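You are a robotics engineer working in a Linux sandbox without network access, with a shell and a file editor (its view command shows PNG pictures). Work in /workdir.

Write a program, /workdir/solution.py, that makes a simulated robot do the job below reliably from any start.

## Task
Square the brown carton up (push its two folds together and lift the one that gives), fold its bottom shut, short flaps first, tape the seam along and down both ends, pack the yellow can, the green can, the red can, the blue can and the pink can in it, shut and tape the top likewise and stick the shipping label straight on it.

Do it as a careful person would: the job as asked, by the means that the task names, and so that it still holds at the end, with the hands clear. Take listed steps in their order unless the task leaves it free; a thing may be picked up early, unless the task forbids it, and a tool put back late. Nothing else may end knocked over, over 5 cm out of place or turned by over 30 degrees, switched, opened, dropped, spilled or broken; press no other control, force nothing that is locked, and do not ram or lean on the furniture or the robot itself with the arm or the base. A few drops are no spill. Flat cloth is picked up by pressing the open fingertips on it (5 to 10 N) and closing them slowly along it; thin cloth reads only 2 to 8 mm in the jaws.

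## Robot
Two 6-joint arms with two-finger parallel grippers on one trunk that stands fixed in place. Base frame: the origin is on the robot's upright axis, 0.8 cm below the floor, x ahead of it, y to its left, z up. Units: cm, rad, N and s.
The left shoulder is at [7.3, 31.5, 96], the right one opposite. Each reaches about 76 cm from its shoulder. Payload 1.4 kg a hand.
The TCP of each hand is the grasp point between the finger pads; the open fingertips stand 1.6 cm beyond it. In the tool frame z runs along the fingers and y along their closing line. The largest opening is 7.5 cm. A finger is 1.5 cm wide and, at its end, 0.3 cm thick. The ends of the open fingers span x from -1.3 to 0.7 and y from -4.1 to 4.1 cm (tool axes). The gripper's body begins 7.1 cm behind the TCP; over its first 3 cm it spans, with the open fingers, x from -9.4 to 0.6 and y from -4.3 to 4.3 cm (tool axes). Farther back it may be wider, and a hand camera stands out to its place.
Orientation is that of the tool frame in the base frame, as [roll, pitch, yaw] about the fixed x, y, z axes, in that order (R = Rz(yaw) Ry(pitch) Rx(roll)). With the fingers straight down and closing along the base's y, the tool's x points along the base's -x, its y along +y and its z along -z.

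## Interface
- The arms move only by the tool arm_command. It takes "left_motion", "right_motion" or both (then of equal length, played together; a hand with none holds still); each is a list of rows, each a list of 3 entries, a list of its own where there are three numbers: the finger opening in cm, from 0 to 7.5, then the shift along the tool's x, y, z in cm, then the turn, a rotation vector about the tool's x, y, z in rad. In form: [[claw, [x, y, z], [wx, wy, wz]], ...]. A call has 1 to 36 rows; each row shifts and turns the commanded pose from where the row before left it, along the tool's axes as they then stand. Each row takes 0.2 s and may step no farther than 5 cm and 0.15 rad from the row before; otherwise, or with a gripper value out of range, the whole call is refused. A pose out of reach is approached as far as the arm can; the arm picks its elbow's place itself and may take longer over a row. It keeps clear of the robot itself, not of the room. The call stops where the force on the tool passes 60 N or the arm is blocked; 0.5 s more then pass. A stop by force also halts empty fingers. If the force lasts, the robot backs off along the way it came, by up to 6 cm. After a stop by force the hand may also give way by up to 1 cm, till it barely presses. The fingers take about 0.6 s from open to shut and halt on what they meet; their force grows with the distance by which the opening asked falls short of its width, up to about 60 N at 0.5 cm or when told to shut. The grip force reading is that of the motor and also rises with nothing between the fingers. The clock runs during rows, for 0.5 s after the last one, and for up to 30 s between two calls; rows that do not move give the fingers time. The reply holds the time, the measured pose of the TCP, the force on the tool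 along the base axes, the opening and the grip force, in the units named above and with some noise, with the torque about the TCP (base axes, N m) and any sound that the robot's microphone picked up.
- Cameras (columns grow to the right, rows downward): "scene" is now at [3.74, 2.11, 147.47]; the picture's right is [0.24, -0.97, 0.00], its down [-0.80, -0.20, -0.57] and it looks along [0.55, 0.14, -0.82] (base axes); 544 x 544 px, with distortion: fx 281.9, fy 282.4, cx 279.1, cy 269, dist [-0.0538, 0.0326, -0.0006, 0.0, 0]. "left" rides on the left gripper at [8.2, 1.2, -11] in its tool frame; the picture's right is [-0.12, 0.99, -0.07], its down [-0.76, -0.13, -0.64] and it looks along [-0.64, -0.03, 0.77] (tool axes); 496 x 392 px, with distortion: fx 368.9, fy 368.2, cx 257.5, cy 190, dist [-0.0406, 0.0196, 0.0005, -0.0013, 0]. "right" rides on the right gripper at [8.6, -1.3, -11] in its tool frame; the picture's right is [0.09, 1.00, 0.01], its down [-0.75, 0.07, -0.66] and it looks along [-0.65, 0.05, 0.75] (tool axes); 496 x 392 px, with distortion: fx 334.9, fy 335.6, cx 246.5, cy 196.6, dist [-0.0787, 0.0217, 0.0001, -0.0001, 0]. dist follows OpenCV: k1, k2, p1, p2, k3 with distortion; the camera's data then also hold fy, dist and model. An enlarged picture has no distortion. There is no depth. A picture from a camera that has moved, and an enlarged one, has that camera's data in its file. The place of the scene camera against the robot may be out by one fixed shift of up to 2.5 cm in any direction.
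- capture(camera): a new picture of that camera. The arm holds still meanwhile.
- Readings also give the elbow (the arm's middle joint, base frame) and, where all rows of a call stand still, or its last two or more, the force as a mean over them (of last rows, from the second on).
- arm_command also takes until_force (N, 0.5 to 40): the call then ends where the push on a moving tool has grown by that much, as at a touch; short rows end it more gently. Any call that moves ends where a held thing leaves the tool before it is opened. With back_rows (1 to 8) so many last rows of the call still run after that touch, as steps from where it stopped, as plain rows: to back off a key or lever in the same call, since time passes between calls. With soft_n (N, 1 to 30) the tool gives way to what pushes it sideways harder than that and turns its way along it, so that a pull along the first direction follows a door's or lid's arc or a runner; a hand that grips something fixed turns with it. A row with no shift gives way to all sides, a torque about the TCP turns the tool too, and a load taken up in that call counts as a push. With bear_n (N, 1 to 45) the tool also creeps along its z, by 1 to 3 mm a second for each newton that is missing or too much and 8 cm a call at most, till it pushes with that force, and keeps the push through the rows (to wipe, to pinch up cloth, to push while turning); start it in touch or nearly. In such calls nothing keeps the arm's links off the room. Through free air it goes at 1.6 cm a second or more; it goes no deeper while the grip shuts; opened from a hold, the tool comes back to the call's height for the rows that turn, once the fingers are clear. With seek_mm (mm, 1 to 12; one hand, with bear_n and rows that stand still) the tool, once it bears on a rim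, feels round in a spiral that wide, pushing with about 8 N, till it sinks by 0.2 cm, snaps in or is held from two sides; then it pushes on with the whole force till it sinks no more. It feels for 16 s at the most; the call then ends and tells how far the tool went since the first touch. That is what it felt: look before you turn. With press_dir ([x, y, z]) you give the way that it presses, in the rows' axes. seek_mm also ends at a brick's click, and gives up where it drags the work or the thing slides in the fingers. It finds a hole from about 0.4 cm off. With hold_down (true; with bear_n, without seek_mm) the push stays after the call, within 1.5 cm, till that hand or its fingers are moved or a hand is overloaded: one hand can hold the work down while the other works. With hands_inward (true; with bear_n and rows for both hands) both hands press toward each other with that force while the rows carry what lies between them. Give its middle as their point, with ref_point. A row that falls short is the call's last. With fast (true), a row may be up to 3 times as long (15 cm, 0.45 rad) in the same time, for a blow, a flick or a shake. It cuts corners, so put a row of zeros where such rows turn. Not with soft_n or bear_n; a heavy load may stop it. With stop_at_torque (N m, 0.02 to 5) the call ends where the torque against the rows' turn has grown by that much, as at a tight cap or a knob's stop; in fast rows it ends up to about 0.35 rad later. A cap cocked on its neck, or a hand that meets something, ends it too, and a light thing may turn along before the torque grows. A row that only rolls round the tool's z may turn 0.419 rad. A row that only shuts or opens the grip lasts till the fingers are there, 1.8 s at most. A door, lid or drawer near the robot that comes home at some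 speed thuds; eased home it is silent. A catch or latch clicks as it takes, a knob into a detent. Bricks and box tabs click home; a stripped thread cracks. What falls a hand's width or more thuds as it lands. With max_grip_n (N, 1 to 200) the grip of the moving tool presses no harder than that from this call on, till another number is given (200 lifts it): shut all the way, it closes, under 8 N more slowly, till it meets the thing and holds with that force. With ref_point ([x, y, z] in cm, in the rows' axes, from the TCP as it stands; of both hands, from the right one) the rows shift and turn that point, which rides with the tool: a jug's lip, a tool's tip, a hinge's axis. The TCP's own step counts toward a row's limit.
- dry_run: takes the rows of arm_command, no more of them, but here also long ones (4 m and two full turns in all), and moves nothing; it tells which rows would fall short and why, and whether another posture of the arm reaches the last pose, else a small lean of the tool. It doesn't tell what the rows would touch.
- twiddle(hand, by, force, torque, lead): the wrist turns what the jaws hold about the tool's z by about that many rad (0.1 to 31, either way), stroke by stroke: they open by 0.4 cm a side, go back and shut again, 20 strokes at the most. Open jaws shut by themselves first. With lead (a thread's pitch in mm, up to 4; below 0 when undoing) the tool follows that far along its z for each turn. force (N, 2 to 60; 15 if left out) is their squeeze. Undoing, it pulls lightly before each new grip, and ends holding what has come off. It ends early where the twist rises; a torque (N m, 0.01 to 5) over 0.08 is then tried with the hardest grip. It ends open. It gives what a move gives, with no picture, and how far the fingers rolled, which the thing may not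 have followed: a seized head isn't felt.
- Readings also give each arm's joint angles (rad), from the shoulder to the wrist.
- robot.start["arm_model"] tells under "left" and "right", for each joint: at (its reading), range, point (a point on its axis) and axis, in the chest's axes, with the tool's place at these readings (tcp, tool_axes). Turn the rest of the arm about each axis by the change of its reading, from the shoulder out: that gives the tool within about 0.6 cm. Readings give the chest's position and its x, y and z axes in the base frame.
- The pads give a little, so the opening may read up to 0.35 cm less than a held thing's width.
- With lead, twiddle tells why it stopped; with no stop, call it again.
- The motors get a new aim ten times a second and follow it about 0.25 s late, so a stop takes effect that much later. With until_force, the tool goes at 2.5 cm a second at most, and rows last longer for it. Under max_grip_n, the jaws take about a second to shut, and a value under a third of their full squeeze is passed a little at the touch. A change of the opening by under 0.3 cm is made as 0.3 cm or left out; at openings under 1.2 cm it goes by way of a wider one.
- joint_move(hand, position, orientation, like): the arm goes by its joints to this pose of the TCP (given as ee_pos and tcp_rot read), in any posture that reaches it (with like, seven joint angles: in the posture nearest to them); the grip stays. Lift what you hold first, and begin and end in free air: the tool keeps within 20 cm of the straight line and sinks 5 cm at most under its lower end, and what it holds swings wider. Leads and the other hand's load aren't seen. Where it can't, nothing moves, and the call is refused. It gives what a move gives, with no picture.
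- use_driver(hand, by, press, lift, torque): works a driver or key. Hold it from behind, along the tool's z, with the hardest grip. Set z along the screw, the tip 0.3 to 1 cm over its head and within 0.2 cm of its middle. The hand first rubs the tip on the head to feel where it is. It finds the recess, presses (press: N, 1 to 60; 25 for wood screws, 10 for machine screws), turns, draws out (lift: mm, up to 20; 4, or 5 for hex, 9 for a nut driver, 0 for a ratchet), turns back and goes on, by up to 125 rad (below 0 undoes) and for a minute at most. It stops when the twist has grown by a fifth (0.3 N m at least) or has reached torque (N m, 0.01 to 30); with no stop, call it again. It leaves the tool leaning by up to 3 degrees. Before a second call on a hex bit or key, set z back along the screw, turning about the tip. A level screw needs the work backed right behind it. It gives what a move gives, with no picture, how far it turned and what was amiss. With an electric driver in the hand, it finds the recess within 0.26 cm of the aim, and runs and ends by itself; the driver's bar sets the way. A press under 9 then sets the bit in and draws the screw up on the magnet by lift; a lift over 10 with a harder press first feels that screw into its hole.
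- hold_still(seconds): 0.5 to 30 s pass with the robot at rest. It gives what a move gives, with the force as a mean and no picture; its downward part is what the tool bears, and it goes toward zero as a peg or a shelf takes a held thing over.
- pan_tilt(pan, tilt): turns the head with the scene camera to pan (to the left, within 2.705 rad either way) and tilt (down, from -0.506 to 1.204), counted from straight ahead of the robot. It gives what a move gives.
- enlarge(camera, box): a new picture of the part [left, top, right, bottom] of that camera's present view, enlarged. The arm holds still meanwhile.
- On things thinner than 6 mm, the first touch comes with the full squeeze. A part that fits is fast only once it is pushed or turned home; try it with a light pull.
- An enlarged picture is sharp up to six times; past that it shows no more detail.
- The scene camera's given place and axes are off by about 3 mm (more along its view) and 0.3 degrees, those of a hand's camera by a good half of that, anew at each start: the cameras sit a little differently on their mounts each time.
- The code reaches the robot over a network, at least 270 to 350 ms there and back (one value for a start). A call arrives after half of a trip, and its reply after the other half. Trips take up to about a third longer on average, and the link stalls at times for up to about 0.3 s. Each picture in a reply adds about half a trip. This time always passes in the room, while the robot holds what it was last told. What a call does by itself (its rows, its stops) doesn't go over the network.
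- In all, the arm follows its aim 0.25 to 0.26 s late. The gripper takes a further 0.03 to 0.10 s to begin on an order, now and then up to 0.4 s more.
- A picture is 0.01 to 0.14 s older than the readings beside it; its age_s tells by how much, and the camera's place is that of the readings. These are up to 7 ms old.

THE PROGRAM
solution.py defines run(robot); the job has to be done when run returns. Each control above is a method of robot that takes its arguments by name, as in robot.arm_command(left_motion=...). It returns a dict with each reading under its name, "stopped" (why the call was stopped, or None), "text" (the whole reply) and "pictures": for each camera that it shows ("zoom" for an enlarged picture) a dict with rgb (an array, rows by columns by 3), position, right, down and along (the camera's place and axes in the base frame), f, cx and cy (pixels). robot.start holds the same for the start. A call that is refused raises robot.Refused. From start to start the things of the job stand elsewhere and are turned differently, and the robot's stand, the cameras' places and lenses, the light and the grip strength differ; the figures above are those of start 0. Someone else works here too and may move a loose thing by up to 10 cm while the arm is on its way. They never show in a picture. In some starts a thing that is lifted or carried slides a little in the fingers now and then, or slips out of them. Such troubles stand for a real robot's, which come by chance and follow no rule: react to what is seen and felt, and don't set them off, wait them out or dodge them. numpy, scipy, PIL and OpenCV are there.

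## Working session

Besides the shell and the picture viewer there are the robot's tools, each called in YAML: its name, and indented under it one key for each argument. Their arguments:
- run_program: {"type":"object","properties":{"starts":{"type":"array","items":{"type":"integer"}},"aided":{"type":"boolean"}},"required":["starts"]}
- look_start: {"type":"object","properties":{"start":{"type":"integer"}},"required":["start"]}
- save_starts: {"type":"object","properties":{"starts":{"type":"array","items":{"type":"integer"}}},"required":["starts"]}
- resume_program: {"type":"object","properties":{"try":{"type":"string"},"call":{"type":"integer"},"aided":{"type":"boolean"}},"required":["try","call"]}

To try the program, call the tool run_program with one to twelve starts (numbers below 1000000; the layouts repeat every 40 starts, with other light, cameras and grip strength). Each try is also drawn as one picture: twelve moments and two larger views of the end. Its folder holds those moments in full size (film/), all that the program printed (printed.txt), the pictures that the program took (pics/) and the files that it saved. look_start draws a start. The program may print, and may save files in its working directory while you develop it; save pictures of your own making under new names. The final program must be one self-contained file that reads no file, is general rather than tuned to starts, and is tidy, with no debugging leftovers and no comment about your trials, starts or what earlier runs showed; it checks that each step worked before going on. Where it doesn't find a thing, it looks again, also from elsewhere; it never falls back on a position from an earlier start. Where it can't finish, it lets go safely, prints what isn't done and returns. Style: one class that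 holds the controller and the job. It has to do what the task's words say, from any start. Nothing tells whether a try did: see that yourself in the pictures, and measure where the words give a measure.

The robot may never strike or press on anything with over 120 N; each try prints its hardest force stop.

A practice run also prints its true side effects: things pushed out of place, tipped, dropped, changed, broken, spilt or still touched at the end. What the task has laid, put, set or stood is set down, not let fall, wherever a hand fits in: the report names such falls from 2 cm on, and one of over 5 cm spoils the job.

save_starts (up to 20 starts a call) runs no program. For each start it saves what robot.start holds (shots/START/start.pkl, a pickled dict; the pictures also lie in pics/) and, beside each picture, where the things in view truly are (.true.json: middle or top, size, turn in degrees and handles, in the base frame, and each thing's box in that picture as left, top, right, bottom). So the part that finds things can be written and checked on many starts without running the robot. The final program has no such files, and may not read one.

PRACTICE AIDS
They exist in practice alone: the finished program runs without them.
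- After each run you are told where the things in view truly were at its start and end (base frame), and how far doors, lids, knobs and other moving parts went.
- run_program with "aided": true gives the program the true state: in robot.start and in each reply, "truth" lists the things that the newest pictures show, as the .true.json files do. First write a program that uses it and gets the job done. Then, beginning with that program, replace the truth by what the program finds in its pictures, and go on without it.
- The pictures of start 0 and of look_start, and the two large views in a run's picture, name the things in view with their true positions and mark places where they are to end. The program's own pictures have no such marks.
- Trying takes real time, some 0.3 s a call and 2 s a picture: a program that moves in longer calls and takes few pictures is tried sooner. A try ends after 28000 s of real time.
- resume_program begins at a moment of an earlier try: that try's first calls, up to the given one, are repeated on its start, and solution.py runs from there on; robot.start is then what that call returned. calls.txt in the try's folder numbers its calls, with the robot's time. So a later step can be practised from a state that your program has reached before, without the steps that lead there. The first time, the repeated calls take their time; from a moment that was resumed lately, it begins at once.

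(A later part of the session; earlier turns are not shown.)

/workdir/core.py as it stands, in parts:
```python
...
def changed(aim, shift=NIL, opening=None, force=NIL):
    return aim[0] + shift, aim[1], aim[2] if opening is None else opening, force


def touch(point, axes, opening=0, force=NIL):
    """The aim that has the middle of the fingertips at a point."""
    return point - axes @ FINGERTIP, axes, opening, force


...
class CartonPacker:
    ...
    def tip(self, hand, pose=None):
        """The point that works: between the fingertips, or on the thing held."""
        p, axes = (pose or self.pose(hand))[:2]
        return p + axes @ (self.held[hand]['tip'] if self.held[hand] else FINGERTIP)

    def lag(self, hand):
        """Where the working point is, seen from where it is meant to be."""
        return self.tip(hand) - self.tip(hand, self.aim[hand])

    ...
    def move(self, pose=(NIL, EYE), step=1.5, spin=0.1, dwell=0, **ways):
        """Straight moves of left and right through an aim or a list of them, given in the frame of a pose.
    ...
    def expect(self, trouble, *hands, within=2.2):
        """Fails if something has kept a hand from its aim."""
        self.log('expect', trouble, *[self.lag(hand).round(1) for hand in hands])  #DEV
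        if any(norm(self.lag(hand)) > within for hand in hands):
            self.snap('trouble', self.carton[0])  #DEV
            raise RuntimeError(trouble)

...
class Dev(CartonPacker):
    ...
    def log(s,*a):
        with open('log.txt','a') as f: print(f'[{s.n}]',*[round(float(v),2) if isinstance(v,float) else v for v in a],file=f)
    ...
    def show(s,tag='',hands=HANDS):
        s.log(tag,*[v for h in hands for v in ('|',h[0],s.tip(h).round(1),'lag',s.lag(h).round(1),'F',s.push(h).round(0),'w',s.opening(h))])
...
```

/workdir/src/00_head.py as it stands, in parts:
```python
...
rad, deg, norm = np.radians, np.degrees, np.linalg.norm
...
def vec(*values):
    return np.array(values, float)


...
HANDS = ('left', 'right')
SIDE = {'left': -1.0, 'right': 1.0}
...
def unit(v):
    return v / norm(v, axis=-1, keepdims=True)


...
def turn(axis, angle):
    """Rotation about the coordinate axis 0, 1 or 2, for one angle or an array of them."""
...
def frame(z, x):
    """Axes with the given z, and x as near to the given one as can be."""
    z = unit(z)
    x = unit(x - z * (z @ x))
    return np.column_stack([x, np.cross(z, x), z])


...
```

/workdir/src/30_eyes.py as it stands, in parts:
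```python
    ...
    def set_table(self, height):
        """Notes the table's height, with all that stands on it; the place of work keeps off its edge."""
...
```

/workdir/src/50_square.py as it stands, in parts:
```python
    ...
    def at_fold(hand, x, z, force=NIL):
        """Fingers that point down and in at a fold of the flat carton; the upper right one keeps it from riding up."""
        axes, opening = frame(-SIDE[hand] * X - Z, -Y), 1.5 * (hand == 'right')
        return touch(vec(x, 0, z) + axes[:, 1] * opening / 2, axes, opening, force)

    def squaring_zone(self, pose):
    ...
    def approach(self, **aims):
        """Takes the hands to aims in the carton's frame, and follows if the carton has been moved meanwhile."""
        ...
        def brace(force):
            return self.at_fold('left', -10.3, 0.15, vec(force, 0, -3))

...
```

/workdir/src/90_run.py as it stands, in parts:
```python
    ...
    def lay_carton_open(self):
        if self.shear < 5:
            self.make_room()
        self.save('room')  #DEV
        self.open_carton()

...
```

```bash
cd /workdir; python3 - <<'E'
import re
t=open('runs/085_start55/solution.py').read()
for n in ('at_fold','open_carton'):
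    i=t.index('    def '+n); j=t.index('\n    def ',i+10); print(t[i:j])
E
cat src/90_run.py; cat src/helpers.py; cat src/constants.py
```

```text
    def at_fold(hand, x, z, force=NIL):
        """Shut fingers that point down and in at a fold of the flat carton."""
        return touch(vec(x, 0, z), frame(-SIDE[hand] * X - Z, -Y), 0, force)

    def open_carton(self):
        """Pushes the folds together and lifts the one that gives till the carton is past square."""
        def brace(force):
            return self.at_fold('left', -10.6, level['left'], vec(force, 0, -3))

        def lift(angle, force):
            fold = 10.2 * X + turn(1, -rad(angle)) @ X * 15
            return self.at_fold('right', fold[0], level['right'] + fold[2], -force * unit(fold + 10.6 * X))

        outside = {'left': -12, 'right': 27}
        self.approach(**{hand: lambda hand=hand: self.at_fold(hand, outside[hand], 8) for hand in HANDS})
        self.move(self.carton, **{hand: self.at_fold(hand, outside[hand], -0.2, -2 * Z) for hand in HANDS})
        level = {hand: self.tip(hand)[2] - self.table for hand in HANDS}
        self.log('level', level)  #DEV
        if max(level.values()) > 1.2:
            raise RuntimeError('a hand does not get down to its fold')
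        self.move(self.carton, 0.5, left=[self.at_fold('left', x, level['left'] + 0.1) for x in (-12, -10.6)],
                  right=[self.at_fold('right', x, level['right'] + 0.5) for x in (27, 25.7)])
        for squeeze in (30, 37, 44):
            self.move(self.carton, left=brace(squeeze), right=lift(2, squeeze), dwell=1)
            self.move(self.carton, 0.4, left=[brace(squeeze), brace(0.6 * squeeze)],
                      right=[lift(8, squeeze), lift(18, 0.6 * squeeze)])
            self.show('lifted')  #DEV
            self.shear = 20
            self.see_carton()
            if self.shear > 12:
                break
        else:
            raise RuntimeError('the fold does not give')
        easing = [(angle, np.interp(angle, (30, 50, 70), (11, 7, 5))) for angle in np.linspace(30, 104, 8)]
        self.move(self.carton, 1, left=[brace(force * np.cos(rad(angle) / 2.5)) for angle, force in easing],
                  right=[lift(*step) for step in easing], dwell=2)
        self.show('104'); self.snap('104', self.carton[0] + 7 * Z, 25)  #DEV
        self.carton = (self.carton[0] + self.carton[1][:, 0] * max(self.carton[0][1] - 5, 0), self.carton[1])
        self.move(self.carton, 1, left=changed(brace(0), 0.4 * Z, force=4 * X), right=lift(100, 5))
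        self.move(self.carton, 1, left=brace(0), right=[lift(angle, force) for angle, force in ((90, 2), (75, 1), (60, 0))])
        self.move(self.carton, left=[self.at_fold('left', -12, 1.5), self.at_fold('left', -14, 8)],
                  right=[changed(lift(60, 0), vec(3, 0, 1.5)), changed(lift(60, 0), vec(6, 0, 6))])
        self.shear = 55
        self.see_carton()


    # ------------------------------------------------------------------ the job

    def on_bench(self, x, y, yaw):
        """A pose of the standing carton, near the place of work."""
        return vec(self.bench[0] + x, self.bench[1] + y, self.carton[0][2]), turn(2, rad(yaw))

    def let_go(self):
        """Eases off, puts back what the hands carry, and takes them out of the way."""
        with suppress(RuntimeError):
            self.move(**{hand: (*self.pose(hand), self.aim[hand][2], NIL) for hand in HANDS})
        hands = sorted(HANDS, key=lambda hand: -self.tip(hand)[2])
        for hand in hands:
            with suppress(RuntimeError):
                self.grip(0 if self.held[hand] else np.clip(self.opening(hand) + 1.5, 3, 7.5), hand)
                self.nudge(hand, np.clip(self.table + 29 - self.tip(hand)[2], 0, 12) * Z)
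            self.take_over(hand, self.aim[hand][2], True)
        for hand in hands:
            name = self.held[hand]['name'] if self.held[hand] else ''
            if name == 'tape gun':
                self.put_gun_down(self.gun)
            elif name.endswith('can'):
                self.travel(hand, changed(self.held[hand]['from'], 11 * Z, 0))
                self.set_can_down(hand, name.split()[0], self.held[hand]['from'], 7.5)
                self.nudge(hand, 7 * Z)
            self.park(hand)

    def attempt(self, step, *arguments, tries=3):
        """Runs a step; where it fails, lets go, looks at everything again and begins the step anew."""
        for left in range(tries)[::-1]:
            try:
                self.save(step.__name__ + ' ' + ' '.join(a for a in arguments if isinstance(a, str)))  #DEV
                return step(*arguments)
            except RuntimeError as trouble:
                self.log('TROUBLE', trouble)  #DEV
                if not left:
                    raise
                print(f'Trying again: {trouble}.')
            self.let_go()
            self.see_flaps()
            for colour in SLOTS:
                if colour not in self.packed and colour not in self.obstacles:
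                    self.see_can(colour, 'scene')

    def lay_carton_open(self):
        if self.shear < 5:
            self.make_room()
        self.save('room')  #DEV
        self.open_carton()

    def square_up(self):
        self.attempt(self.lay_carton_open, tries=5)
        self.attempt(self.stand_carton_up)
        self.attempt(self.true_carton_up)

    def shut_bottom(self):
        self.attempt(self.fold_bottom_short_flaps)
        self.attempt(self.fold_bottom_long_flaps)

    def tape_bottom(self):
        self.take_gun()
        self.hold_flaps_shut()
        self.tape_seam()
        self.put_gun_down(self.gun)

    def pack_cans(self):
        self.attempt(self.turn_carton, self.on_bench(-3, 9, -18))
        self.park('right')
        for colour in SLOTS:
            self.attempt(self.pack_can, colour, tries=4)

    def shut_top(self):
        self.turn_carton(self.on_bench(-2, 5, 0))
        self.splay_long_flaps()
        self.save('splayed')  #DEV
        self.fold_top_short_flaps()
        self.save('shorts')  #DEV
        self.fold_top_long_flaps()
        self.hold_flaps_shut()
        self.slide_shut_carton(self.on_bench(0, 0, -16))

    def tape_top(self):
        if not self.aim['left'][3].any():
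            self.hold_flaps_shut()
        self.take_gun()
        self.tape_seam()
        self.put_gun_down(self.gun)

    def put_gun_back(self):
        if self.gun_home is not None:
            self.grip_gun(-1)
            self.put_gun_down(self.gun_home)

    def steps(self):
        def attempts(step):
            return lambda: self.attempt(step)

        return {'measuring the arms': self.calibrate, 'finding the things': self.survey,
                'squaring the carton up': self.square_up, 'folding its bottom shut': self.shut_bottom,
                'taping the bottom': attempts(self.tape_bottom), 'turning the carton over': attempts(self.turn_carton_over),
                'packing the cans': self.pack_cans, 'folding the top shut': attempts(self.shut_top),
                'taping the top': attempts(self.tape_top), 'putting the tape gun back': attempts(self.put_gun_back),
                'sticking the label on': lambda: self.attempt(self.stick_label, tries=1)}

    def work(self):
        steps = self.steps()
        try:
            for name in list(steps):
                steps[name]()
                del steps[name]
            print('The carton is packed, taped and labelled.')
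        except (RuntimeError, self.robot.Refused) as trouble:
            print(f'Stopped: {trouble}. Not done: {", ".join(steps)}.')
            self.log('FAILED |', trouble)  #DEV
            with suppress(RuntimeError, self.robot.Refused):
                self.let_go()


def run(robot):
    CartonPacker(robot).work()


def plan_view(picture, middle, axes, half, density):
    """The picture laid on the plane of the first two axes; columns run along the first, rows along the second."""
    a, b = (np.arange(-round(h * density), round(h * density) + 1) / density for h in half)
    pixels = project(picture, middle + a[None, :, None] * axes[:, 0] + b[:, None, None] * axes[:, 1])
    return cv2.remap(picture['rgb'], pixels.astype(np.float32), None, cv2.INTER_LINEAR)


def opened(mask, size):
    """The mask without what is thinner than size."""
    disc = cv2.getStructuringElement(cv2.MORPH_ELLIPSE, (size, size))
    return cv2.morphologyEx(mask.astype(np.uint8), cv2.MORPH_OPEN, disc)


def blobs(mask):
    """The pixels of each connected part of a mask, the largest first."""
    count, parts, stats, _ = cv2.connectedComponentsWithStats(mask.astype(np.uint8))
    return [np.argwhere(parts == i)[:, ::-1] for i in sorted(range(1, count), key=lambda i: -stats[i, 4])]


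def yaw_of(pose):
    return np.arctan2(pose[1][1, 0], pose[1][0, 0])


def pose_of(numbers):
    return numbers[:3], turn(2, numbers[3])


def between(a, b, t):
    """The pose part of the way from one pose to another."""
    return a[0] + (b[0] - a[0]) * t, a[1] @ rotation(rotvec_of(a[1].T @ b[1]) * t)


def apart(a, b):
    """How far two poses are from each other; a turn counts as it moves a point 10 cm out."""
    return norm(a[0] - b[0]) + 10 * norm(a[1][:, 0] - b[1][:, 0])


def placed(pose, aim):
    """An aim given in the frame of a pose."""
    return pose[0] + pose[1] @ aim[0], pose[1] @ aim[1], aim[2], pose[1] @ aim[3]


def changed(aim, shift=NIL, opening=None, force=NIL):
    return aim[0] + shift, aim[1], aim[2] if opening is None else opening, force


def touch(point, axes, opening=0, force=NIL):
    """The aim that has the middle of the fingertips at a point."""
    return point - axes @ FINGERTIP, axes, opening, force


def downward(heading, tilt):
    """Tool axes with the camera toward a heading, and the fingers down and tilted away from it."""
    return turn(2, heading) @ turn(1, rad(tilt)) @ frame(-Z, X)


def on_flap(out, ahead, angle, radius, force=0, opening=0, tilt=20, shift=NIL):
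    """The aim (carton frame) with the outer finger's tip on the outer face of the flap on the side out.

    The hand tilts outward; along the hinge the fingers lean by ahead, with the camera behind them.
    They close once the flap has passed under the inner one.
    """
    opening *= angle + tilt < 120
    hinge = out * LENGTH / 2 - 0.3 * Z if out[0] else out * WIDTH / 2
    flap, hand = (rotation(np.cross(out, Z) * rad(a)) for a in (angle, -tilt))
    point = hinge + flap @ (radius * Z + 0.2 * out) - hand @ out * opening / 2 + shift
    return touch(point, frame(hand @ -Z + ahead, -ahead), opening, -force * flap @ out)

# Looks, against the colour of the table: least and most hue, saturation and brightness
LOOKS = {'card': ((8, 0.24, -1), (46, 2, 9)), 'tape': ((16, 0.5, -1), (42, 2, 9)),
         'yellow': ((37, 0.33, -1), (72, 2, 9)), 'green': ((90, 0.16, -1), (170, 2, 9)),
         'red': ((-14, 0.35, -1), (21, 2, 9)), 'blue': ((195, 0.2, -1), (255, 2, 9)),
         'pink': ((-65, 0.13, -1), (0, 0.6, 9)), 'black': ((-99, -1, -1), (999, 2, 0.48)),
         'white': ((-99, -1, 0.6), (999, 0.22, 9)), 'any': ((-99, -1, -1), (999, 2, 9))}
USUAL_TABLE = 74

# The carton. Its frame has x along the seam and lies in the middle of the upper rim; while the carton is
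# flat or on its side, it lies on the table under the middle of the lower long wall.
LENGTH, WIDTH, HEIGHT, FLAP, BOARD = 21.2, 15.2, 11.1, 7.5, 0.37
LEVER = 5.7  # from a flap's hinge to the finger that folds it
SPRINGING = (75, 60, 45, 30)  # the angles by which a finger follows a flap back up

# The cans: x and y in the carton, and the heading, tilt and lean that keep the hand off the upright flaps
SLOTS = {'yellow': (6.8, -3.6, 180, 44, 11), 'green': (-0.2, -3.6, 180, -3, 11), 'red': (-7, -3.6, 180, -3, 11),
         'blue': (3.9, 3.9, 90, 3, 0), 'pink': (-3.9, 3.9, 90, 3, 0)}
# Radius and depth, as shares of a can's, of the rings between its pale and its painted bands
CAN_RINGS = vec((1, 0.9), (1, 0.84), (1, 0.81), (1, 0.635), (1, 0.235), (1, 0.17), (0.85, 0.04), (0.85, 0))

# The tape gun. Its frame lies in its middle, with x along the handle toward the roll.
GUN_ROLLER, GUN_ROLL, GUN_GRIP = vec(14.15, -5.05, 0), vec(3.4, 0.85, 0), vec(-6.2, -1.75, -0.7)
GUN_PARTS = {'gun handle': (vec(-9.05, -1.75, 0), vec(6.15, 1, 1.6)), 'gun roll': (GUN_ROLL, vec(5.1, 5.1, 2.9)),
             'gun nose': (vec(11.5, -3.5, 0), vec(3.8, 2.8, 2.9))}
GUN_BALLS = np.array([(-14, -1.75, 0, 1.6), (-11, -1.75, 0, 1.6), (13, -4, 0, 3), (9.5, -3, 0, 3)]
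                     + [(3.4 + 3 * np.cos(a), 0.85 + 3 * np.sin(a), 0, 3) for a in np.arange(6) * np.pi / 3])

# The shipping label. Its frame lies in its middle, with x from the free end toward the feeder.
LABEL, FEEDER, FEEDER_MIDDLE = vec(11.4, 7.6, 0), vec(10.8, 11.8, 7.5), vec(2.95, 0, -3.75)
```

```bash
cd /workdir; python3 - <<'E'
import sys; sys.path.insert(0,'tools'); from ed import *
f='src/50_square.py'
sub(f,'''        """Fingers that point down and in at a fold of the flat carton; the upper right one keeps it from riding up."""
        axes, opening = frame(-SIDE[hand] * X - Z, -Y), 1.5 * (hand == 'right')
        return touch(vec(x, 0, z) + axes[:, 1] * opening / 2, axes, opening, force)
''','''        """Shut fingers that point down and in at a fold of the flat carton."""
        return touch(vec(x, 0, z), frame(-SIDE[hand] * X - Z, -Y), 0, force)
''')
t=open(f).read()
i=t.index("        def brace(force):"); j=t.index("        self.show('104')")
t=t[:i]+'''        def brace(force):
            return self.at_fold('left', -10.5, level['left'], vec(force, 0, -2 - force / 7))

        def lift(angle, force):
            fold = 10.3 * X + turn(1, -rad(angle)) @ X * 15
            return self.at_fold('right', fold[0], level['right'] + fold[2] - angle / 150, -force * unit(fold + 10.6 * X))

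        def squeeze(steps, **options):
            self.move(self.carton, left=[brace(force * np.cos(rad(angle) / 2.5)) for angle, force in steps],
                      right=[lift(*step) for step in steps], **options)
            return norm(self.tip('left') - self.tip('right'))

        outside = {'left': -12, 'right': 27.5}
        self.approach(**{hand: lambda hand=hand: self.at_fold(hand, outside[hand], 8) for hand in HANDS})
        self.move(self.carton, **{hand: self.at_fold(hand, outside[hand], -0.5, -2 * Z) for hand in HANDS})
        self.expect('a hand does not get down to its fold', *HANDS)
        self.set_table(np.mean([self.tip(hand)[2] for hand in HANDS]))
        level, start = {hand: self.tip(hand)[2] - self.table for hand in HANDS}, self.shear
        self.log('level', self.table, level)  #DEV
        level['right'] += 0.7 - 15 * np.sin(rad(2))
        self.move(self.carton, 0.5, right=changed(lift(start, 0), 2.2 * X))
        level['right'] -= self.lag('right')[2]
        self.move(self.carton, 0.5, left=changed(brace(0), 0.1 * Z), right=lift(start, 0))
        span = squeeze([(start, 9)])
        self.show('seated')  #DEV
        most = np.interp(start, (5, 18), (30 + 4 * self.failures, 20))
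        squeeze([(start, most), (start + 4, most), (start + 8, 0.8 * most), (start + 17, 17)], step=0.4)
        given = span - squeeze([(max(30, start + 20), 11), (48, 9)], step=1)
        self.show('lifted %.1f' % given)  #DEV
        if not 1.3 < given < 6:
            if given < 1.3:
                squeeze([(start, 12)], step=1)
            raise RuntimeError('the fold does not give')
        squeeze([(angle, np.interp(angle, (50, 70), (7, 5))) for angle in np.linspace(56, 104, 6)], step=1, dwell=2)
'''+t[j:]
open(f,'w').write(t)
sub('src/90_run.py','''        for left in range(tries)[::-1]:
            try:''','''        for self.failures in range(tries):
            try:''','''                if not left:
''','''                if self.failures == tries - 1:
''')
E
grep -n "set_table" -A8 src/30_eyes.py | head -40; cat src/init.py; sed -n '/^class/,$p' src/00_head.py; cat src/55_fold.py
```

```text
202:    def set_table(self, height):
203-        """Notes the table's height, with all that stands on it; the place of work keeps off its edge."""
204-        rise, self.table = (height - self.table) * Z, height
205-        self.carton, self.gun, self.label = ((p + rise, axes) for p, axes in (self.carton, self.gun, self.label))
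206-        self.cans = {colour: top + rise for colour, top in self.cans.items()}
207-        self.obstacles['table'] = (vec(60, 0, height - 5), EYE, vec(45, 90, 5))
208-        self.find_table_outline()
209-        self.bench = vec(41 + np.clip(11 - self.inside_table((41, 3)), 0, 2.5), 0, height)
210-
--
213:        self.set_table(USUAL_TABLE)
214-        self.see_carton(None)
215-        self.see_carton(any_height=True)
216-        p, axes = self.carton
217-        self.carton = (vec(*p[:2], self.table), axes)
218:        self.set_table(p[2] + 0.4)
219-        self.see_carton()
220-        self.see_gun(None)
221-        self.see_label(None)
222-        for colour in SLOTS:
223-            self.see_can(colour, None)
224-        self.can_radius, height = np.median([self.see_can(colour, 'scene', True) for colour in SLOTS], axis=0) + 0.1
225-        for colour, top in self.cans.items():
226-            self.note_can(colour, on_level(self.overview, project(self.overview, top), height))
        self.overview = self.white = self.table_outline = self.bench = self.gun_home = None
        self.table, self.cans, self.can_radius, self.packed = 0, {}, 2.65, []
        self.carton, self.gun, self.label = ((height * Z, turn(2, -np.pi / 2)) for height in (0, 2.9, FEEDER[2]))
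        self.stance, self.shear, self.flaps = 'lying', 2, np.zeros(4)
class CartonPacker:
    """The controller of both arms, the eyes and the job. A step that fails raises RuntimeError."""

    def __init__(self, robot):
        self.robot = robot
        self.reading = dict(robot.start)
        self.arm = dict(ARMS)
        self.joint_offset = {hand: np.zeros(6) for hand in HANDS}
        self.camera_offset = np.zeros(6)
        self.obstacles = {'table': (vec(60, 0, 43), EYE, vec(45, 90, 43))}
        self.aim, self.posture, self.commanded = {}, {}, {}
        self.last_way = {hand: np.zeros(6) for hand in HANDS}
        self.held = {hand: None for hand in HANDS}
        for hand in HANDS:
            self.take_over(hand, self.opening(hand))
#INIT

    # ------------------------------------------------------------------ folding

    def crease(self, hand, flap, fork, end, give=0.13):
        """Folds a flap by the aims fork(angle, force), while the other hand leans against the push.

        The finger would slide down a stiff flap if it ran ahead, so it waits for it and pushes the harder.
        Give is how far, for each newton, the fingers and the carton yield without the joints showing it.
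        """
        def stroke(*angles, dwell=0):
            aims = [placed(self.carton, fork(a, force=force)) for a in angles]
            self.move(step=0.7, dwell=dwell, **{
                hand: [changed(aim, give * aim[3] * LEVEL, force=aim[3]) for aim in aims],
                other: [changed(hold, force=hold[3] - aim[3] * LEVEL) for aim in aims]})
            return (self.lag(other) * LEVEL - self.lag(hand)) @ unit(aims[-1][3])

        other, trouble = OTHER[hand], f'a {"long" if flap > 1 else "short"} flap does not fold'
        hold, angle, force = self.aim[other], max(self.flaps[flap], 0), 5.5 if flap > 1 else 4.5
        for _ in range(9):
            if angle > 55:
                break
            trail = stroke(angle + 10, angle + 20)
            self.log('crease', round(angle + 20), round(force, 1), round(trail, 1), self.lag(hand).round(1), self.lag(other).round(1))  #DEV
            angle, force = angle + np.clip(20 - 10 * trail, 0, 20), np.clip(force + trail, 3, 10)
        if angle <= 55:
            self.snap('trouble', self.carton[0])  #DEV
            raise RuntimeError(trouble)
        stroke(*np.linspace(angle, end, 6)[1:], dwell=2)
        self.expect(trouble, hand)

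    def splay_long_flaps(self, rock=0):
        """Bends both a little outward, so that the short flaps pass between them.

        For want of reach, the empty carton may be rocked toward the robot meanwhile.
        """
        def pinch(hand, height, opening, angle=0):
            out, ahead = -SIDE[hand] * Y, np.sign((self.carton[0] - ARMS[hand][1]) @ self.carton[1][:, 0]) * X
            place, lean = (2, 0.4) if hand == 'left' and not rock else (-6, 1.1)
            flap = out * WIDTH / 2 + out[1] * X * rock * angle / 160, rotation(np.cross(Z, out) * rad(angle))
            return placed(flap, (height * Z + place * ahead, frame(lean * ahead - Z, -ahead), opening, NIL))

        self.approach(**{hand: lambda hand=hand: pinch(hand, 10.5, 4.5) for hand in HANDS[::-1]})
        self.move_both(self.carton, pinch, [(9.5, 4.5), (6, 4.5)])
        self.grip(0, *HANDS)
        (p, axes), edge = self.carton, vec(0, -WIDTH / 2, -HEIGHT - FLAP)
        rocked = axes @ turn(0, rad(rock))
        self.move_both((p + (axes - rocked) @ edge, rocked), pinch, [(6, 0, 14)], spin=0.06, dwell=1)
        self.snap('splayed', p)  #DEV
        self.move_both(self.carton, pinch, [(6, 0, 3)], spin=0.06)
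        self.grip(3, *HANDS)
        self.move_both(self.carton, pinch, [(10.5, 3, 1)])
        self.flaps[2:] = -3

    def fold_bottom_short_flaps(self):
        """Folds both at once, and then so far into the carton that they spring back to level."""
        def fork(hand, angle, radius=LEVER, force=0, opening=3.5):
            return on_flap(SIDE[hand] * X, 0.3 * Y, angle, radius, force, opening)

        def poke(hand, angle, radius=3.6, force=0):
            tilt = np.interp(angle, (90, 140), (8, 3.5))
            return on_flap(SIDE[hand] * X, 0.3 * Y, angle, radius, force, 0, tilt, -2 * Y)

        self.turn_carton(self.on_bench(-2, 0, -90))
        self.splay_long_flaps(rock=8)
        self.approach(**{hand: lambda hand=hand: fork(hand, -12, 9.5) for hand in HANDS})
        stroke = [(angle, LEVER, min(angle / 3, 3.8)) for angle in range(0, 101, 5)]
        self.move_both(self.carton, fork, [(-12, 9), (-12,), (-5,), *stroke], step=0.6, dwell=2)
        self.expect('a short flap does not fold', *HANDS)
        self.move_both(self.carton, fork, [(angle, LEVER, 0, 0) for angle in (85, 65, 45)])
        self.move_both(self.carton, poke, [(40,)])
        self.flaps[:2] = 52
        self.see_carton()
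        for deepest in (150, 165, 170):
            angles = np.linspace(55, deepest, 10)
            self.move_both(self.carton, poke, [(a, 3.6, np.interp(a, (60, 120), (0, 4.5))) for a in angles], step=1, dwell=2)
            self.expect('a short flap does not go down', *HANDS)
            self.move_both(self.carton, poke, [(a,) for a in angles[::-2]] + [(45, 4)])
            self.flaps[:2] = 95
            self.see_carton()
        self.move_both(self.carton, poke, [(8, 9)])

    def turn_carton(self, goal):
        """Leads the carton by a long flap to a pose."""
        def grasp(hand, side, x, lean, camera):
            flap = side * WIDTH / 2 * Y, turn(0, side * rad(max(self.flaps[2 + (side > 0)], 0)))
            return hand, [placed(flap, (vec(x, 0, z), frame(lean * X - Z, camera * X), 5, NIL)) for z in (11, 10, 6)]

        def reach(choice):
            return self.margin(choice[0], *[placed(pose, choice[1][0]) for pose in poses])

        if apart(self.carton, goal) < 2.5:
            return
        poses = [between(self.carton, goal, t) for t in np.linspace(0, 1, 7)]
        sides = [side for side, angle in zip((-1, 1), self.flaps[2:]) if angle < self.flaps[2:].min() + 15]
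        hand, (above, near, pinch) = max(starmap(grasp, product(HANDS, sides, (-5, 5), (-0.5, 0.5), (-1, 1))), key=reach)
        self.park(OTHER[hand])
        self.approach(**{hand: lambda: above})
        self.move(self.carton, **{hand: [near, pinch]})
        self.pinch_flaps(hand)
        self.move(**{hand: [placed(between(self.carton, goal, t), changed(pinch, opening=0)) for t in np.linspace(0, 1, 7)]})
        self.grip(5, hand)
        self.move(goal, **{hand: above})
        self.carton = goal
        self.see_carton()
        if apart(self.carton, goal) > 6:
            raise RuntimeError('the carton does not follow the hand')

    def pinch_flaps(self, *hands):
        self.grip(0, *hands)
        if not all(0.12 < self.opening(hand) < 1 for hand in hands):
            raise RuntimeError('the fingers missed a flap')

    @staticmethod
    def long_fork(hand, angle, radius=LEVER, force=0, opening=3.5, shift=NIL):
        """The aim for folding the long flap on the hand's own side."""
        tilt, lean = (np.interp(angle, (0, 45), (18, 26)), 0.25) if hand == 'left' else (28, 0.2)
        return on_flap(-SIDE[hand] * Y, lean * X, angle, radius, force, opening, tilt, shift)

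    def fold_bottom_long_flaps(self):
        """Creases one after the other, while the other hand keeps the carton from sliding."""
        left, right = (partial(self.long_fork, hand) for hand in HANDS)
        self.turn_carton(self.on_bench(-0.5, -1, -16))
        self.approach(left=lambda: left(-10, 9.5), right=lambda: right(-10, 9.5))
        self.move(self.carton, left=[left(-13, 3.5), left(0, 3.5, 0, 2.8)], right=[right(-12), right(max(self.flaps[2], 0))])
        self.crease('right', 2, right, 95, 0.24)
        self.move(self.carton, 2, left=[left(-16, 3.5), left(-12)],
                  right=[right(a, opening=0) for a in SPRINGING] + [right(20, 3.2, opening=0)])
        self.flaps[2] = 48
        self.see_carton()
        self.move(self.carton, 0.8, left=left(max(self.flaps[3], 0)),
                  right=[right(a, 3.2, force, 0) for a, force in ((45, 2), (60, 6), (75, 9), (92, 15))])
        self.crease('left', 3, left, 95, 0.18)
        self.move(self.carton, 2, left=[left(a, opening=0) for a in SPRINGING] + [left(20, 9, opening=0)],
                  right=[right(a, 3.2, opening=0) for a in SPRINGING] + [right(0, 9, opening=0)])
        self.flaps[3] = 48
        if self.see_carton()[2:].min() < 30:
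            raise RuntimeError('the long flaps are not creased')

    def turn_carton_over(self):
        """Lifts it between a left fingertip, as the pivot, and the open right fingers, which roll it round."""
        def pivot(height, gap=0, force=0):
            way = turn(1, -rad(np.interp(height, (12, 29), (20, 60)))) @ -Z
            return touch(vec(0, wall + gap, height), frame(0.4 * way - Y, -X - way[0] * Z), 0, -force * Y)

        def roller(height, roll, tilt, gap=0, force=0):
            axes = turn(0, -rad(tilt)) @ turn(1, rad(roll + 12)) @ frame(Y, X)
            return touch(vec(0, -wall - gap - 2.6 * np.sin(rad(tilt)), height), axes, 5, force * Y)

        wall, start, top, end, squeeze = (WIDTH + BOARD) / 2, 11.4, 29, 7.6, 10
        down = (-(HEIGHT + FLAP) * Z, EYE)
        self.approach(left=lambda: placed(down, pivot(start + 2, 4)), right=lambda: placed(down, roller(start + 2, 22, 18, 4)))
        foot, goal = (self.carton[0] + down[0], self.carton[1]), (self.bench, turn(2, rad(-16)))
        self.move(foot, 0.7, left=[pivot(start, 2), pivot(start), pivot(start, 0, squeeze)],
                  right=[roller(start, 10, 18, 2), roller(start, 0, 18), roller(start, 0, 18, 0, squeeze)], dwell=1)
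        self.show('squeezed')  #DEV
        self.move(left=[placed(foot, pivot(20, 0, squeeze)), placed(goal, pivot(top, 0, squeeze))],
                  right=[placed(foot, roller(20, 0, 13, 0, squeeze)), placed(goal, roller(top, 0, 0, 0, squeeze))])
        self.show('lifted'); self.snap('lifted', goal[0] + 29 * Z)  #DEV
        self.move(goal, right=[roller(top, roll, 0, 0, squeeze) for roll in range(30, 181, 30)])
        self.show('rolled'); self.snap('rolled', goal[0] + 29 * Z)  #DEV
        for height in (18, end + 1):
            self.move(goal, left=pivot(height, 0, squeeze), right=roller(height, 180, 20, 0, squeeze))
            self.show('lowered'); self.snap('lowered', goal[0] + height * Z)  #DEV
        self.move(goal, 0.5, left=[pivot(end - 0.3, 0, squeeze), pivot(end - 0.3)],
                  right=[roller(end - 0.3, 180, 20, 0, squeeze), roller(end - 0.3, 180, 20)])
        self.move(goal, left=[pivot(end, 2), pivot(end + 6, 4)], right=[roller(end, 180, 20, 2), roller(end + 6, 180, 20, 4)])
        self.stance, self.flaps = 'upright', np.zeros(4)
        self.carton, self.shear = (goal[0] + (HEIGHT + BOARD) * Z, goal[1]), 180 - self.shear
        self.see_carton()

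    def fold_top_short_flaps(self):
        """Folds one after the other onto the cans, and leaves one left fingertip on each, since they spring back."""
        def near(angle, radius=5.4, force=0, tilt=25):
            return on_flap(-X, 0.3 * Y, angle, radius, force, 4, tilt, -0.5 * Y)

        def far(angle, radius=5.3, force=0):
            return on_flap(X, -0.3 * Y, angle, radius, force, 4, np.clip(angle / 5, 0, 12) - radius, 0.5 * Y)

        def bridge(angle, force=0):
            return on_flap(X, -0.3 * Y, angle, 6.9, force, 7.5, 0, 4.2 * Y)

        self.flaps[:2] = self.flaps[:2].clip(0, 50)
        down = np.clip(90 + 8 * (self.carton[0][2] - 0.5 - self.cans['pink'][2]), 95, 104)
        self.approach(left=lambda: far(-12, 9.5), right=lambda: near(-12, 9.5))
        self.move(self.carton, left=[far(-24, 3.2), far(min(self.flaps[1], 30), 3)], right=[near(-14), near(self.flaps[0])])
        self.crease('right', 0, near, down, 0.18)
        self.move(self.carton, left=[far(-24, 3.2), far(-16, 5.5)], right=near(down, 5, 15))
        self.flaps[0] = down
        self.see_carton()
        self.move(self.carton, left=far(self.flaps[1]))
        self.crease('left', 1, far, down)
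        self.move(self.carton, left=[far(a) for a in SPRINGING] + [bridge(35)], right=near(down, 5, 7, 40))
        self.flaps[1] = 52
        self.see_carton()
        self.move(self.carton, 0.6, left=[bridge(a) for a in np.linspace(40, down, 6)] + [bridge(down, 18)])
        self.expect('the short flaps do not go down', 'left')
        self.move(self.carton, right=[changed(near(down, 5, 0, 40), way) for way in (NIL, vec(-4, -1, 2), vec(-7, -2, 10))])
        self.flaps[:2] = down
        self.see_carton()

    def fold_top_long_flaps(self):
        """The right hand folds its flap and keeps it down, so that the left one is free to crease the other."""
        def right(angle, radius=None, force=0):
            return on_flap(-Y, 0.1 * X, angle, radius or np.interp(angle, (60, 90), (5.5, 5)), force, 3.2,
                           np.interp(angle, (70, 90), (45, 38)), 8 * X)

        left = partial(self.long_fork, 'left', shift=5.5 * X)
        self.travel('right', right(-15, 9.3), self.carton)
        self.move(self.carton, right=[right(-12), right(max(self.flaps[2], 0))])
        self.crease('right', 2, right, 90)
        hold = self.aim['left']
        self.move(left=[changed(hold), changed(hold, 10 * Z + self.carton[1][:, 1])],
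                  right=changed(self.aim['right'], force=-9 * Z))
        self.move(self.carton, right=self.long_fork('right', 92, 5, 14, 0, 8 * X))
        self.flaps[:3] = 90
        self.travel('left', left(-10, 9.5), self.carton)
        self.see_carton()
        self.move(self.carton, left=[left(-12), left(max(self.flaps[3], 0))])
        self.crease('left', 3, left, 95, 0.18)
        self.move(self.carton, 2, left=[left(a, opening=0) for a in SPRINGING] + [left(20, 10, opening=0)])
        self.flaps[3] = 48
        self.see_carton()

    def slide_shut_carton(self, goal):
        """Both hands lead the carton to a pose as they press on its top; then the right one lets go."""
        p, axes = self.carton
        holds = {hand: placed((-p @ axes, axes.T), changed(self.aim[hand], force=-12 * Z)) for hand in HANDS}
        self.move(**{hand: [placed(between(self.carton, goal, t), holds[hand]) for t in (0, 0.5, 1)] for hand in HANDS},
                  step=0.8)
        self.catch_up()
        self.move(goal, left=holds['left'], right=[changed(holds['right']), changed(holds['right'], vec(4, -6, 3))])
        self.move(goal, left=changed(holds['left'], force=-24 * Z))
        self.carton = goal

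    def turn_shut_carton(self, goal):
        """Turns it to the left by pushing on the long walls near opposite corners."""
        def push(hand, gap, height, force=0):
            out = -SIDE[hand] * Y
            return touch(out * (WIDTH / 2 + gap) + vec(7 * SIDE[hand], 0, height), frame(0.2 * X - 0.8 * out - Z, -X),
                         0, -force * out)

        if apart(self.carton, goal) < 2.5:
            return
        self.approach(**{hand: lambda hand=hand: push(hand, 3, 2) for hand in HANDS})
        self.move_both(self.carton, push, [(2.5, -4), (0.4, -4)])
        self.move(step=0.8, **{hand: [placed(between(self.carton, goal, t), push(hand, 0.4, -4, 3))
                                      for t in np.linspace(0, 1, 5)] for hand in HANDS})
        self.catch_up()
        self.move_both(goal, push, [(1, -4), (3, -3), (3, 4)])
        self.carton = goal
        self.park('left')
        self.see_carton()
```

```bash
cd /workdir; python3 - <<'E'
import sys; sys.path.insert(0,'tools'); from ed import *
sub('src/50_square.py','(30 + 4 * self.failures, 20)','(32, 20)','angle / 150','angle / 400')
sub('src/90_run.py','''        for self.failures in range(tries):
            try:''','''        for left in range(tries)[::-1]:
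            try:''','''                if self.failures == tries - 1:
''','''                if not left:
''')
E
for s in 83 84 95 81; do echo "== $s"; a=$(grep -n "CHECKPOINT turn_carton_over" runs/089_start$s/log.txt | head -1 | cut -d: -f1); tail -n +$a runs/089_start$s/log.txt | head -24 | cut -c1-190; done
```

```text
== 83
[281] CHECKPOINT turn_carton_over  t 573.1
[284] see carton [ 41.4  -0.4  92.9 -16.   87.   90.   90.   90.   90. ] 0.98 T bb90 fb90 ft2 lb94 lw87 rb95
[285] squeezed | l [43.5  7.  85.6] lag [-0.1 -0.1 -0.1] F [-4. -9.  0.] w 0.0 | r [39.4 -8.3 86.3] lag [0.4 0.3 0.6] F [ 2.  8. -1.] w 4.96
[286] lifted | l [ 42.8   7.3 103.2] lag [-0.4 -0.2 -0.2] F [-2. -8.  0.] w 0.0 | r [ 38.8  -7.5 102.4] lag [-0.   0.  -0.9] F [2. 8. 1.] w 5.0
[287] lifted TRUE babo=90 frbo=90 frto=1 lebo=94 lewa=87 ribo=95 ([37.9, -7.0, 105.5], -17.0, 92) [40.5, 0.4, 110.2]
[288] rolled | l [ 43.    7.3 103.2] lag [-0.1 -0.2 -0.1] F [-3. -8. -1.] w 0.0 | r [ 38.5  -7.2 103.5] lag [-0.4  0.3  0.1] F [ 3.  8. -2.] w 5.0
[289] rolled TRUE babo=90 frbo=90 frto=1 lebo=94 lewa=87 ([39.1, -7.2, 100.1], 168.0, 89) [40.5, 0.5, 95.4]
[290] lowered | l [42.6  7.2 91.2] lag [-0.6 -0.3 -1.2] F [-1. -8.  2.] w 0.0 | r [38.3 -7.7 93.5] lag [-0.3  0.6  1.2] F [ 3.  7. -3.] w 4.96
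[291] lowered TRUE babo=90 bato=5 frto=3 lewa=87 ([37.9, -8.2, 79.9], 160.0, 89) [40.6, -0.9, 75.1]
[292] lowered | l [41.7  4.3 89.6] lag [-1.4 -3.2  6.7] F [  2.  -2. -12.] w 0.0 | r [38.7 -7.3 90.4] lag [0.1 1.  7.4] F [  4.   9. -21.] w 5.03
[293] lowered TRUE babo=90 bato=39 frto=-2 lewa=87 ([38.7, -7.6, 79.9], 163.0, 90) [40.9, -0.3, 74.9]
[296] see carton [ 40.6  -4.5  85.8 -18.   93.    0.    0.    0.    0. ] 0.94 T bt32 ft-2 tilt 76
[296] CHECKPOINT turn_carton  t 609.4
[299] see carton [43.1  0.7 85.8  0.  93.   0.   0.   0.   0. ] 0.86 T bt32 ft-1 lw87
[301] see carton [42.8  0.8 85.8  0.  93.   0.   0.   0.   0. ] 0.9 T bt32 ft-1 lw87
[303] TROUBLE the fingers missed a flap
[311] SEARCH carton
[313] see carton [43.   0.6 85.8 -1.  93.  -2.   1.   1.  29. ] 0.97 T 
[313] spill 0.01
[314] see carton [ 47.1 -39.   85.8 -45.   93.   95.   49.   16.   90. ] 0.02 T 
[314] spill 0.13
[315] see carton [ 87.4  28.9  85.8  25.   94.  100.   91.  100.    2. ] 0.3 T 
[315] spill 0.05
[316] see carton [43.   0.6 85.8  0.  93.  -2.   1.   1.  29. ] 0.97 T 
== 84
[284] CHECKPOINT turn_carton_over  t 553.4
[287] see carton [ 41.1  -0.4  92.  -15.   86.   90.   90.   90.   90. ] 0.98 T bb90 bt-1 fb90 ft2 lb94 lw87 rb93
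[288] squeezed | l [43.   7.  84.7] lag [-0.1 -0.1 -0.1] F [-3. -9.  0.] w 0.0 | r [39.1 -8.3 85.4] lag [0.2 0.4 0.6] F [ 2.  8. -1.] w 4.98
[289] lifted | l [ 42.9   7.2 102. ] lag [-0.2 -0.3 -0.4] F [-3. -8.  0.] w 0.0 | r [ 38.7  -7.4 101.1] lag [-0.2  0.1 -1.3] F [1. 7. 2.] w 4.98
[290] lifted TRUE babo=90 bato=-1 frbo=90 frto=1 lebo=94 lewa=87 ribo=93 ([38.2, -6.8, 104.1], -17.0, 92) [40.9, 0.6, 108.8]
[291] rolled | l [ 43.    7.3 102. ] lag [-0.1 -0.2 -0.4] F [-3. -8.  0.] w 0.0 | r [ 38.3  -7.1 102.5] lag [-0.5  0.4  0.1] F [ 4.  7. -2.] w 4.98
[292] rolled TRUE babo=90 bato=-1 frbo=90 frto=1 lebo=93 lewa=87 ([39.1, -6.9, 99.0], 167.0, 89) [40.7, 0.6, 94.2]
[293] lowered | l [42.6  7.  90.5] lag [-0.5 -0.5 -0.9] F [-2. -7.  2.] w 0.0 | r [38.4 -7.8 92.5] lag [-0.2  0.5  1.1] F [ 2.  7. -4.] w 4.98
[294] lowered TRUE babo=90 bato=6 frto=6 lewa=87 rito=1 ([38.3, -8.3, 78.9], 166.0, 90) [40.1, -0.8, 74.0]
[295] lowered | l [41.7  4.5 88.4] lag [-1.4 -3.   6.4] F [ -0.  -1. -12.] w 0.0 | r [39.1 -6.9 89.2] lag [0.5 1.5 7.2] F [  3.   5. -21.] w 5.13
[296] lowered TRUE babo=90 bato=45 frto=-1 lewa=87 rito=1 ([39.0, -6.8, 78.9], 166.0, 90) [40.8, 0.6, 73.9]
[299] see carton [ 41.6   3.3  84.9 -17.   93.    0.    0.    0.    0. ] 0.84 T bt41 ft-11 lw87
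[299] CHECKPOINT turn_carton  t 586.8
[302] see carton [ 41.9   3.8  84.9 -17.   92.    0.    0.    0.    0. ] 0.87 T bt41 ft-11
[304] TROUBLE the fingers missed a flap
[312] SEARCH carton
[314] see carton [ 42.1   3.5  84.9 -16.   92.   -5.    3.  -10.   39. ] 0.96 T 
[314] spill 0.02
[315] see carton [59.5 -0.3 84.9 14.  92.   7.  60.  19.  -5. ] 0.57 T 
[315] spill 0.2
[316] see carton [  55.2   71.6   84.9   -5.   102.   -10.  -210.  -210.  -210. ] 0.97 T 
[316] spill 0.35
[317] see carton [ 42.1   3.5  84.9 -16.   92.   -5.    3.  -10.   39. ] 0.96 T 
[317] CHECKPOINT turn_carton  t 613.2
== 95
[321] CHECKPOINT turn_carton_over  t 651.9
[324] see carton [ 40.4  -0.6  93.2 -14.   87.   90.   90.   90.   90. ] 0.98 T bb90 bt-1 fb90 ft2 lb95 lw87 rb96
[325] squeezed | l [41.9  6.7 85.7] lag [-0.4 -0.3 -0.4] F [-3. -7.  1.] w 0.0 | r [38.6 -8.7 86.5] lag [0.3 0.1 0.5] F [ 3. 11. -3.] w 4.97
[326] lifted | l [ 42.9   7.  103.3] lag [-0.3 -0.5 -0.3] F [-3. -7.  1.] w 0.0 | r [ 39.1  -7.9 102.7] lag [ 0.3 -0.4 -1. ] F [ 5. 14. -0.] w 4.98
[327] lifted TRUE babo=90 bato=-1 frbo=90 frto=2 lebo=95 lewa=87 ribo=96 ([38.1, -7.4, 106.2], -17.0, 91) [40.6, -0.1, 111.0]
[328] rolled | l [ 43.1   7.2 103.3] lag [-0.  -0.3 -0.3] F [-3. -8.  0.] w 0.0 | r [ 38.9  -7.4 103.3] lag [-0.   0.  -0.3] F [ 3. 10.  0.] w 5.0
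[329] rolled TRUE babo=90 bato=-1 frbo=90 frto=2 lebo=95 lewa=87 ([39.0, -7.3, 99.9], 170.0, 89) [40.1, 0.3, 95.0]
[330] lowered | l [42.2  6.8 91.6] lag [-1.  -0.6 -1. ] F [-1. -6.  2.] w 0.0 | r [38.8 -7.9 93.8] lag [0.2 0.5 1.2] F [ 2.  7. -3.] w 4.98
[331] lowered TRUE babo=90 bato=7 frto=6 lewa=88 ([38.1, -8.6, 80.4], 166.0, 90) [40.0, -1.1, 75.4]
[332] lowered | l [41.6  4.6 89.2] lag [-1.6 -2.9  6. ] F [ -0.  -1. -10.] w 0.0 | r [39.  -7.3 90.6] lag [0.4 1.1 7.4] F [  3.   9. -23.] w 5.1
[333] lowered TRUE babo=90 bato=44 lewa=87 ([38.6, -7.5, 80.4], 166.0, 90) [40.5, 0.0, 75.4]
[336] see carton [ 40.3  -4.   86.1 -19.   93.    0.    0.    0.    0. ] 0.93 T bt35 ft-2 tilt 76
[336] CHECKPOINT turn_carton  t 686.4
[339] see carton [ 41.6  -4.2  86.1 -14.   93.    0.    0.    0.    0. ] 0.75 T bt34 ft-1 lw87
[341] see carton [41.7 -3.4 86.1 -9.  93.   0.   0.   0.   0. ] 0.78 T bt34 ft-1 lw87
[343] see carton [41.2 -1.3 86.1  7.  95.   0.   0.   0.   0. ] 0.88 T bt34 ft-1 lw87
[345] see carton [41.2 -1.2 86.1  7.  95.   0.   0.   0.   0. ] 0.87 T bt34 ft-1 lw87
[347] TROUBLE the fingers missed a flap
[355] SEARCH carton
[357] see carton [41.3 -1.3 86.1  7.  94.  85.   2.   0.  32. ] 0.97 T 
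[357] spill 0.01
[358] see carton [41.7 -1.3 86.1  7.  93.  -5.   4.   0.  33. ] 0.97 T 
[358] spill 0.02
[359] see carton [ 68.2  -3.6  86.1 -10.   95.   94.   75.  100.   14. ] 0.4 T 
== 81
[310] CHECKPOINT turn_carton_over  t 633.7
[313] see carton [ 41.1  -0.5  93.1 -16.   85.   90.   90.   90.   90. ] 0.97 T bb90 fb90 ft2 lb94 lw87 rb96
[314] squeezed | l [43.1  6.8 85.8] lag [-0.2 -0.1 -0. ] F [-3. -9. -0.] w 0.0 | r [39.2 -8.6 86.5] lag [0.5 0.2 0.7] F [ 3. 10. -2.] w 4.96
[315] lifted | l [ 42.6   7.2 103.7] lag [-0.5 -0.3  0.3] F [-1. -9.  1.] w 0.0 | r [ 38.8  -7.5 102. ] lag [-0.  -0.1 -1.5] F [ 3. 10.  2.] w 5.03
[316] lifted TRUE babo=90 frbo=90 frto=1 lebo=94 lewa=87 ribo=95 ([37.9, -7.3, 105.2], -15.0, 92) [40.3, 0.2, 109.9]
[317] rolled | l [ 43.    7.3 103.7] lag [-0.2 -0.1  0.2] F [-2. -9.  1.] w 0.0 | r [ 38.5  -7.4 103.7] lag [-0.3  0.1  0.2] F [ 4. 10. -3.] w 5.0
[318] rolled TRUE babo=90 frbo=90 frto=1 lebo=94 lewa=87 ([38.7, -7.1, 100.5], 166.0, 85) [40.9, 0.7, 96.3]
[319] TEXT heard: thud
[319] lowered | l [41.9  6.4 92. ] lag [-1.3 -1.1 -0.5] F [ 1. -5.  2.] w 0.0 | r [38.7 -7.7 93.2] lag [0.1 0.6 0.8] F [ 2.  6. -2.] w 5.0
[320] lowered TRUE babo=90 bato=6 frbo=90 frto=6 ([39.4, -8.9, 80.1], 164.0, 88) [41.6, -1.4, 75.3]
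[321] lowered | l [41.8  4.9 89.5] lag [-1.4 -2.6  6.4] F [  2.  -5. -11.] w 0.0 | r [38.6 -7.7 90.4] lag [-0.   0.7  7.4] F [  5.  12. -22.] w 5.0
[322] lowered TRUE babo=90 bato=30 ribo=92 ([39.7, -8.5, 80.1], 164.0, 90) [41.9, -1.2, 75.1]
[325] see carton [ 41.2  -4.7  85.9 -17.   95.    0.    0.    0.    0. ] 0.93 T bt17 ft-1 tilt 79
[325] CHECKPOINT turn_carton  t 668.3
[328] see carton [44.9 -0.8 85.9 -4.  95.   0.   0.   0.   0. ] 0.83 T bt16 lw87
[330] see carton [44.9 -0.8 85.9 -4.  96.   0.   0.   0.   0. ] 0.87 T bt16 lw87
[336] see carton [ 37.5   9.3  85.9 -20.   92.    0.    0.    0.    0. ] 0.91 T bt12
[336] CHECKPOINT pack_can yellow t 692.4
[338] see yellow can [44.   50.6  83.3   0.    2.73] 0.84 off [0.9 0.5 0.1 0. ]
[340] gripped | l [44.1 50.8 79.7] lag [-0.1 -0.1 -0.2] F [0. 0. 0.] w 5.33
[343] see carton [ 37.5   9.3  85.9 -20.   90.    0.    0.    0.    0. ] 0.89 T bt12 lw87
[347] in TRUE babo=90 bato=12 frbo=90 lebo=91 lewa=87 ([34.7, 2.2, 80.1], 158.0, 90) [37.6, 9.3, 75.1]
[347] in | l [42.6  3.7 78. ] lag [-0.1  0.  -0. ] F [ 1. -0. -1.] w 5.33
[349] set | l [42.6  4.9 80.5] lag [-0.8  0.5 -1. ] F [-0.  0.  2.] w 6.22
```

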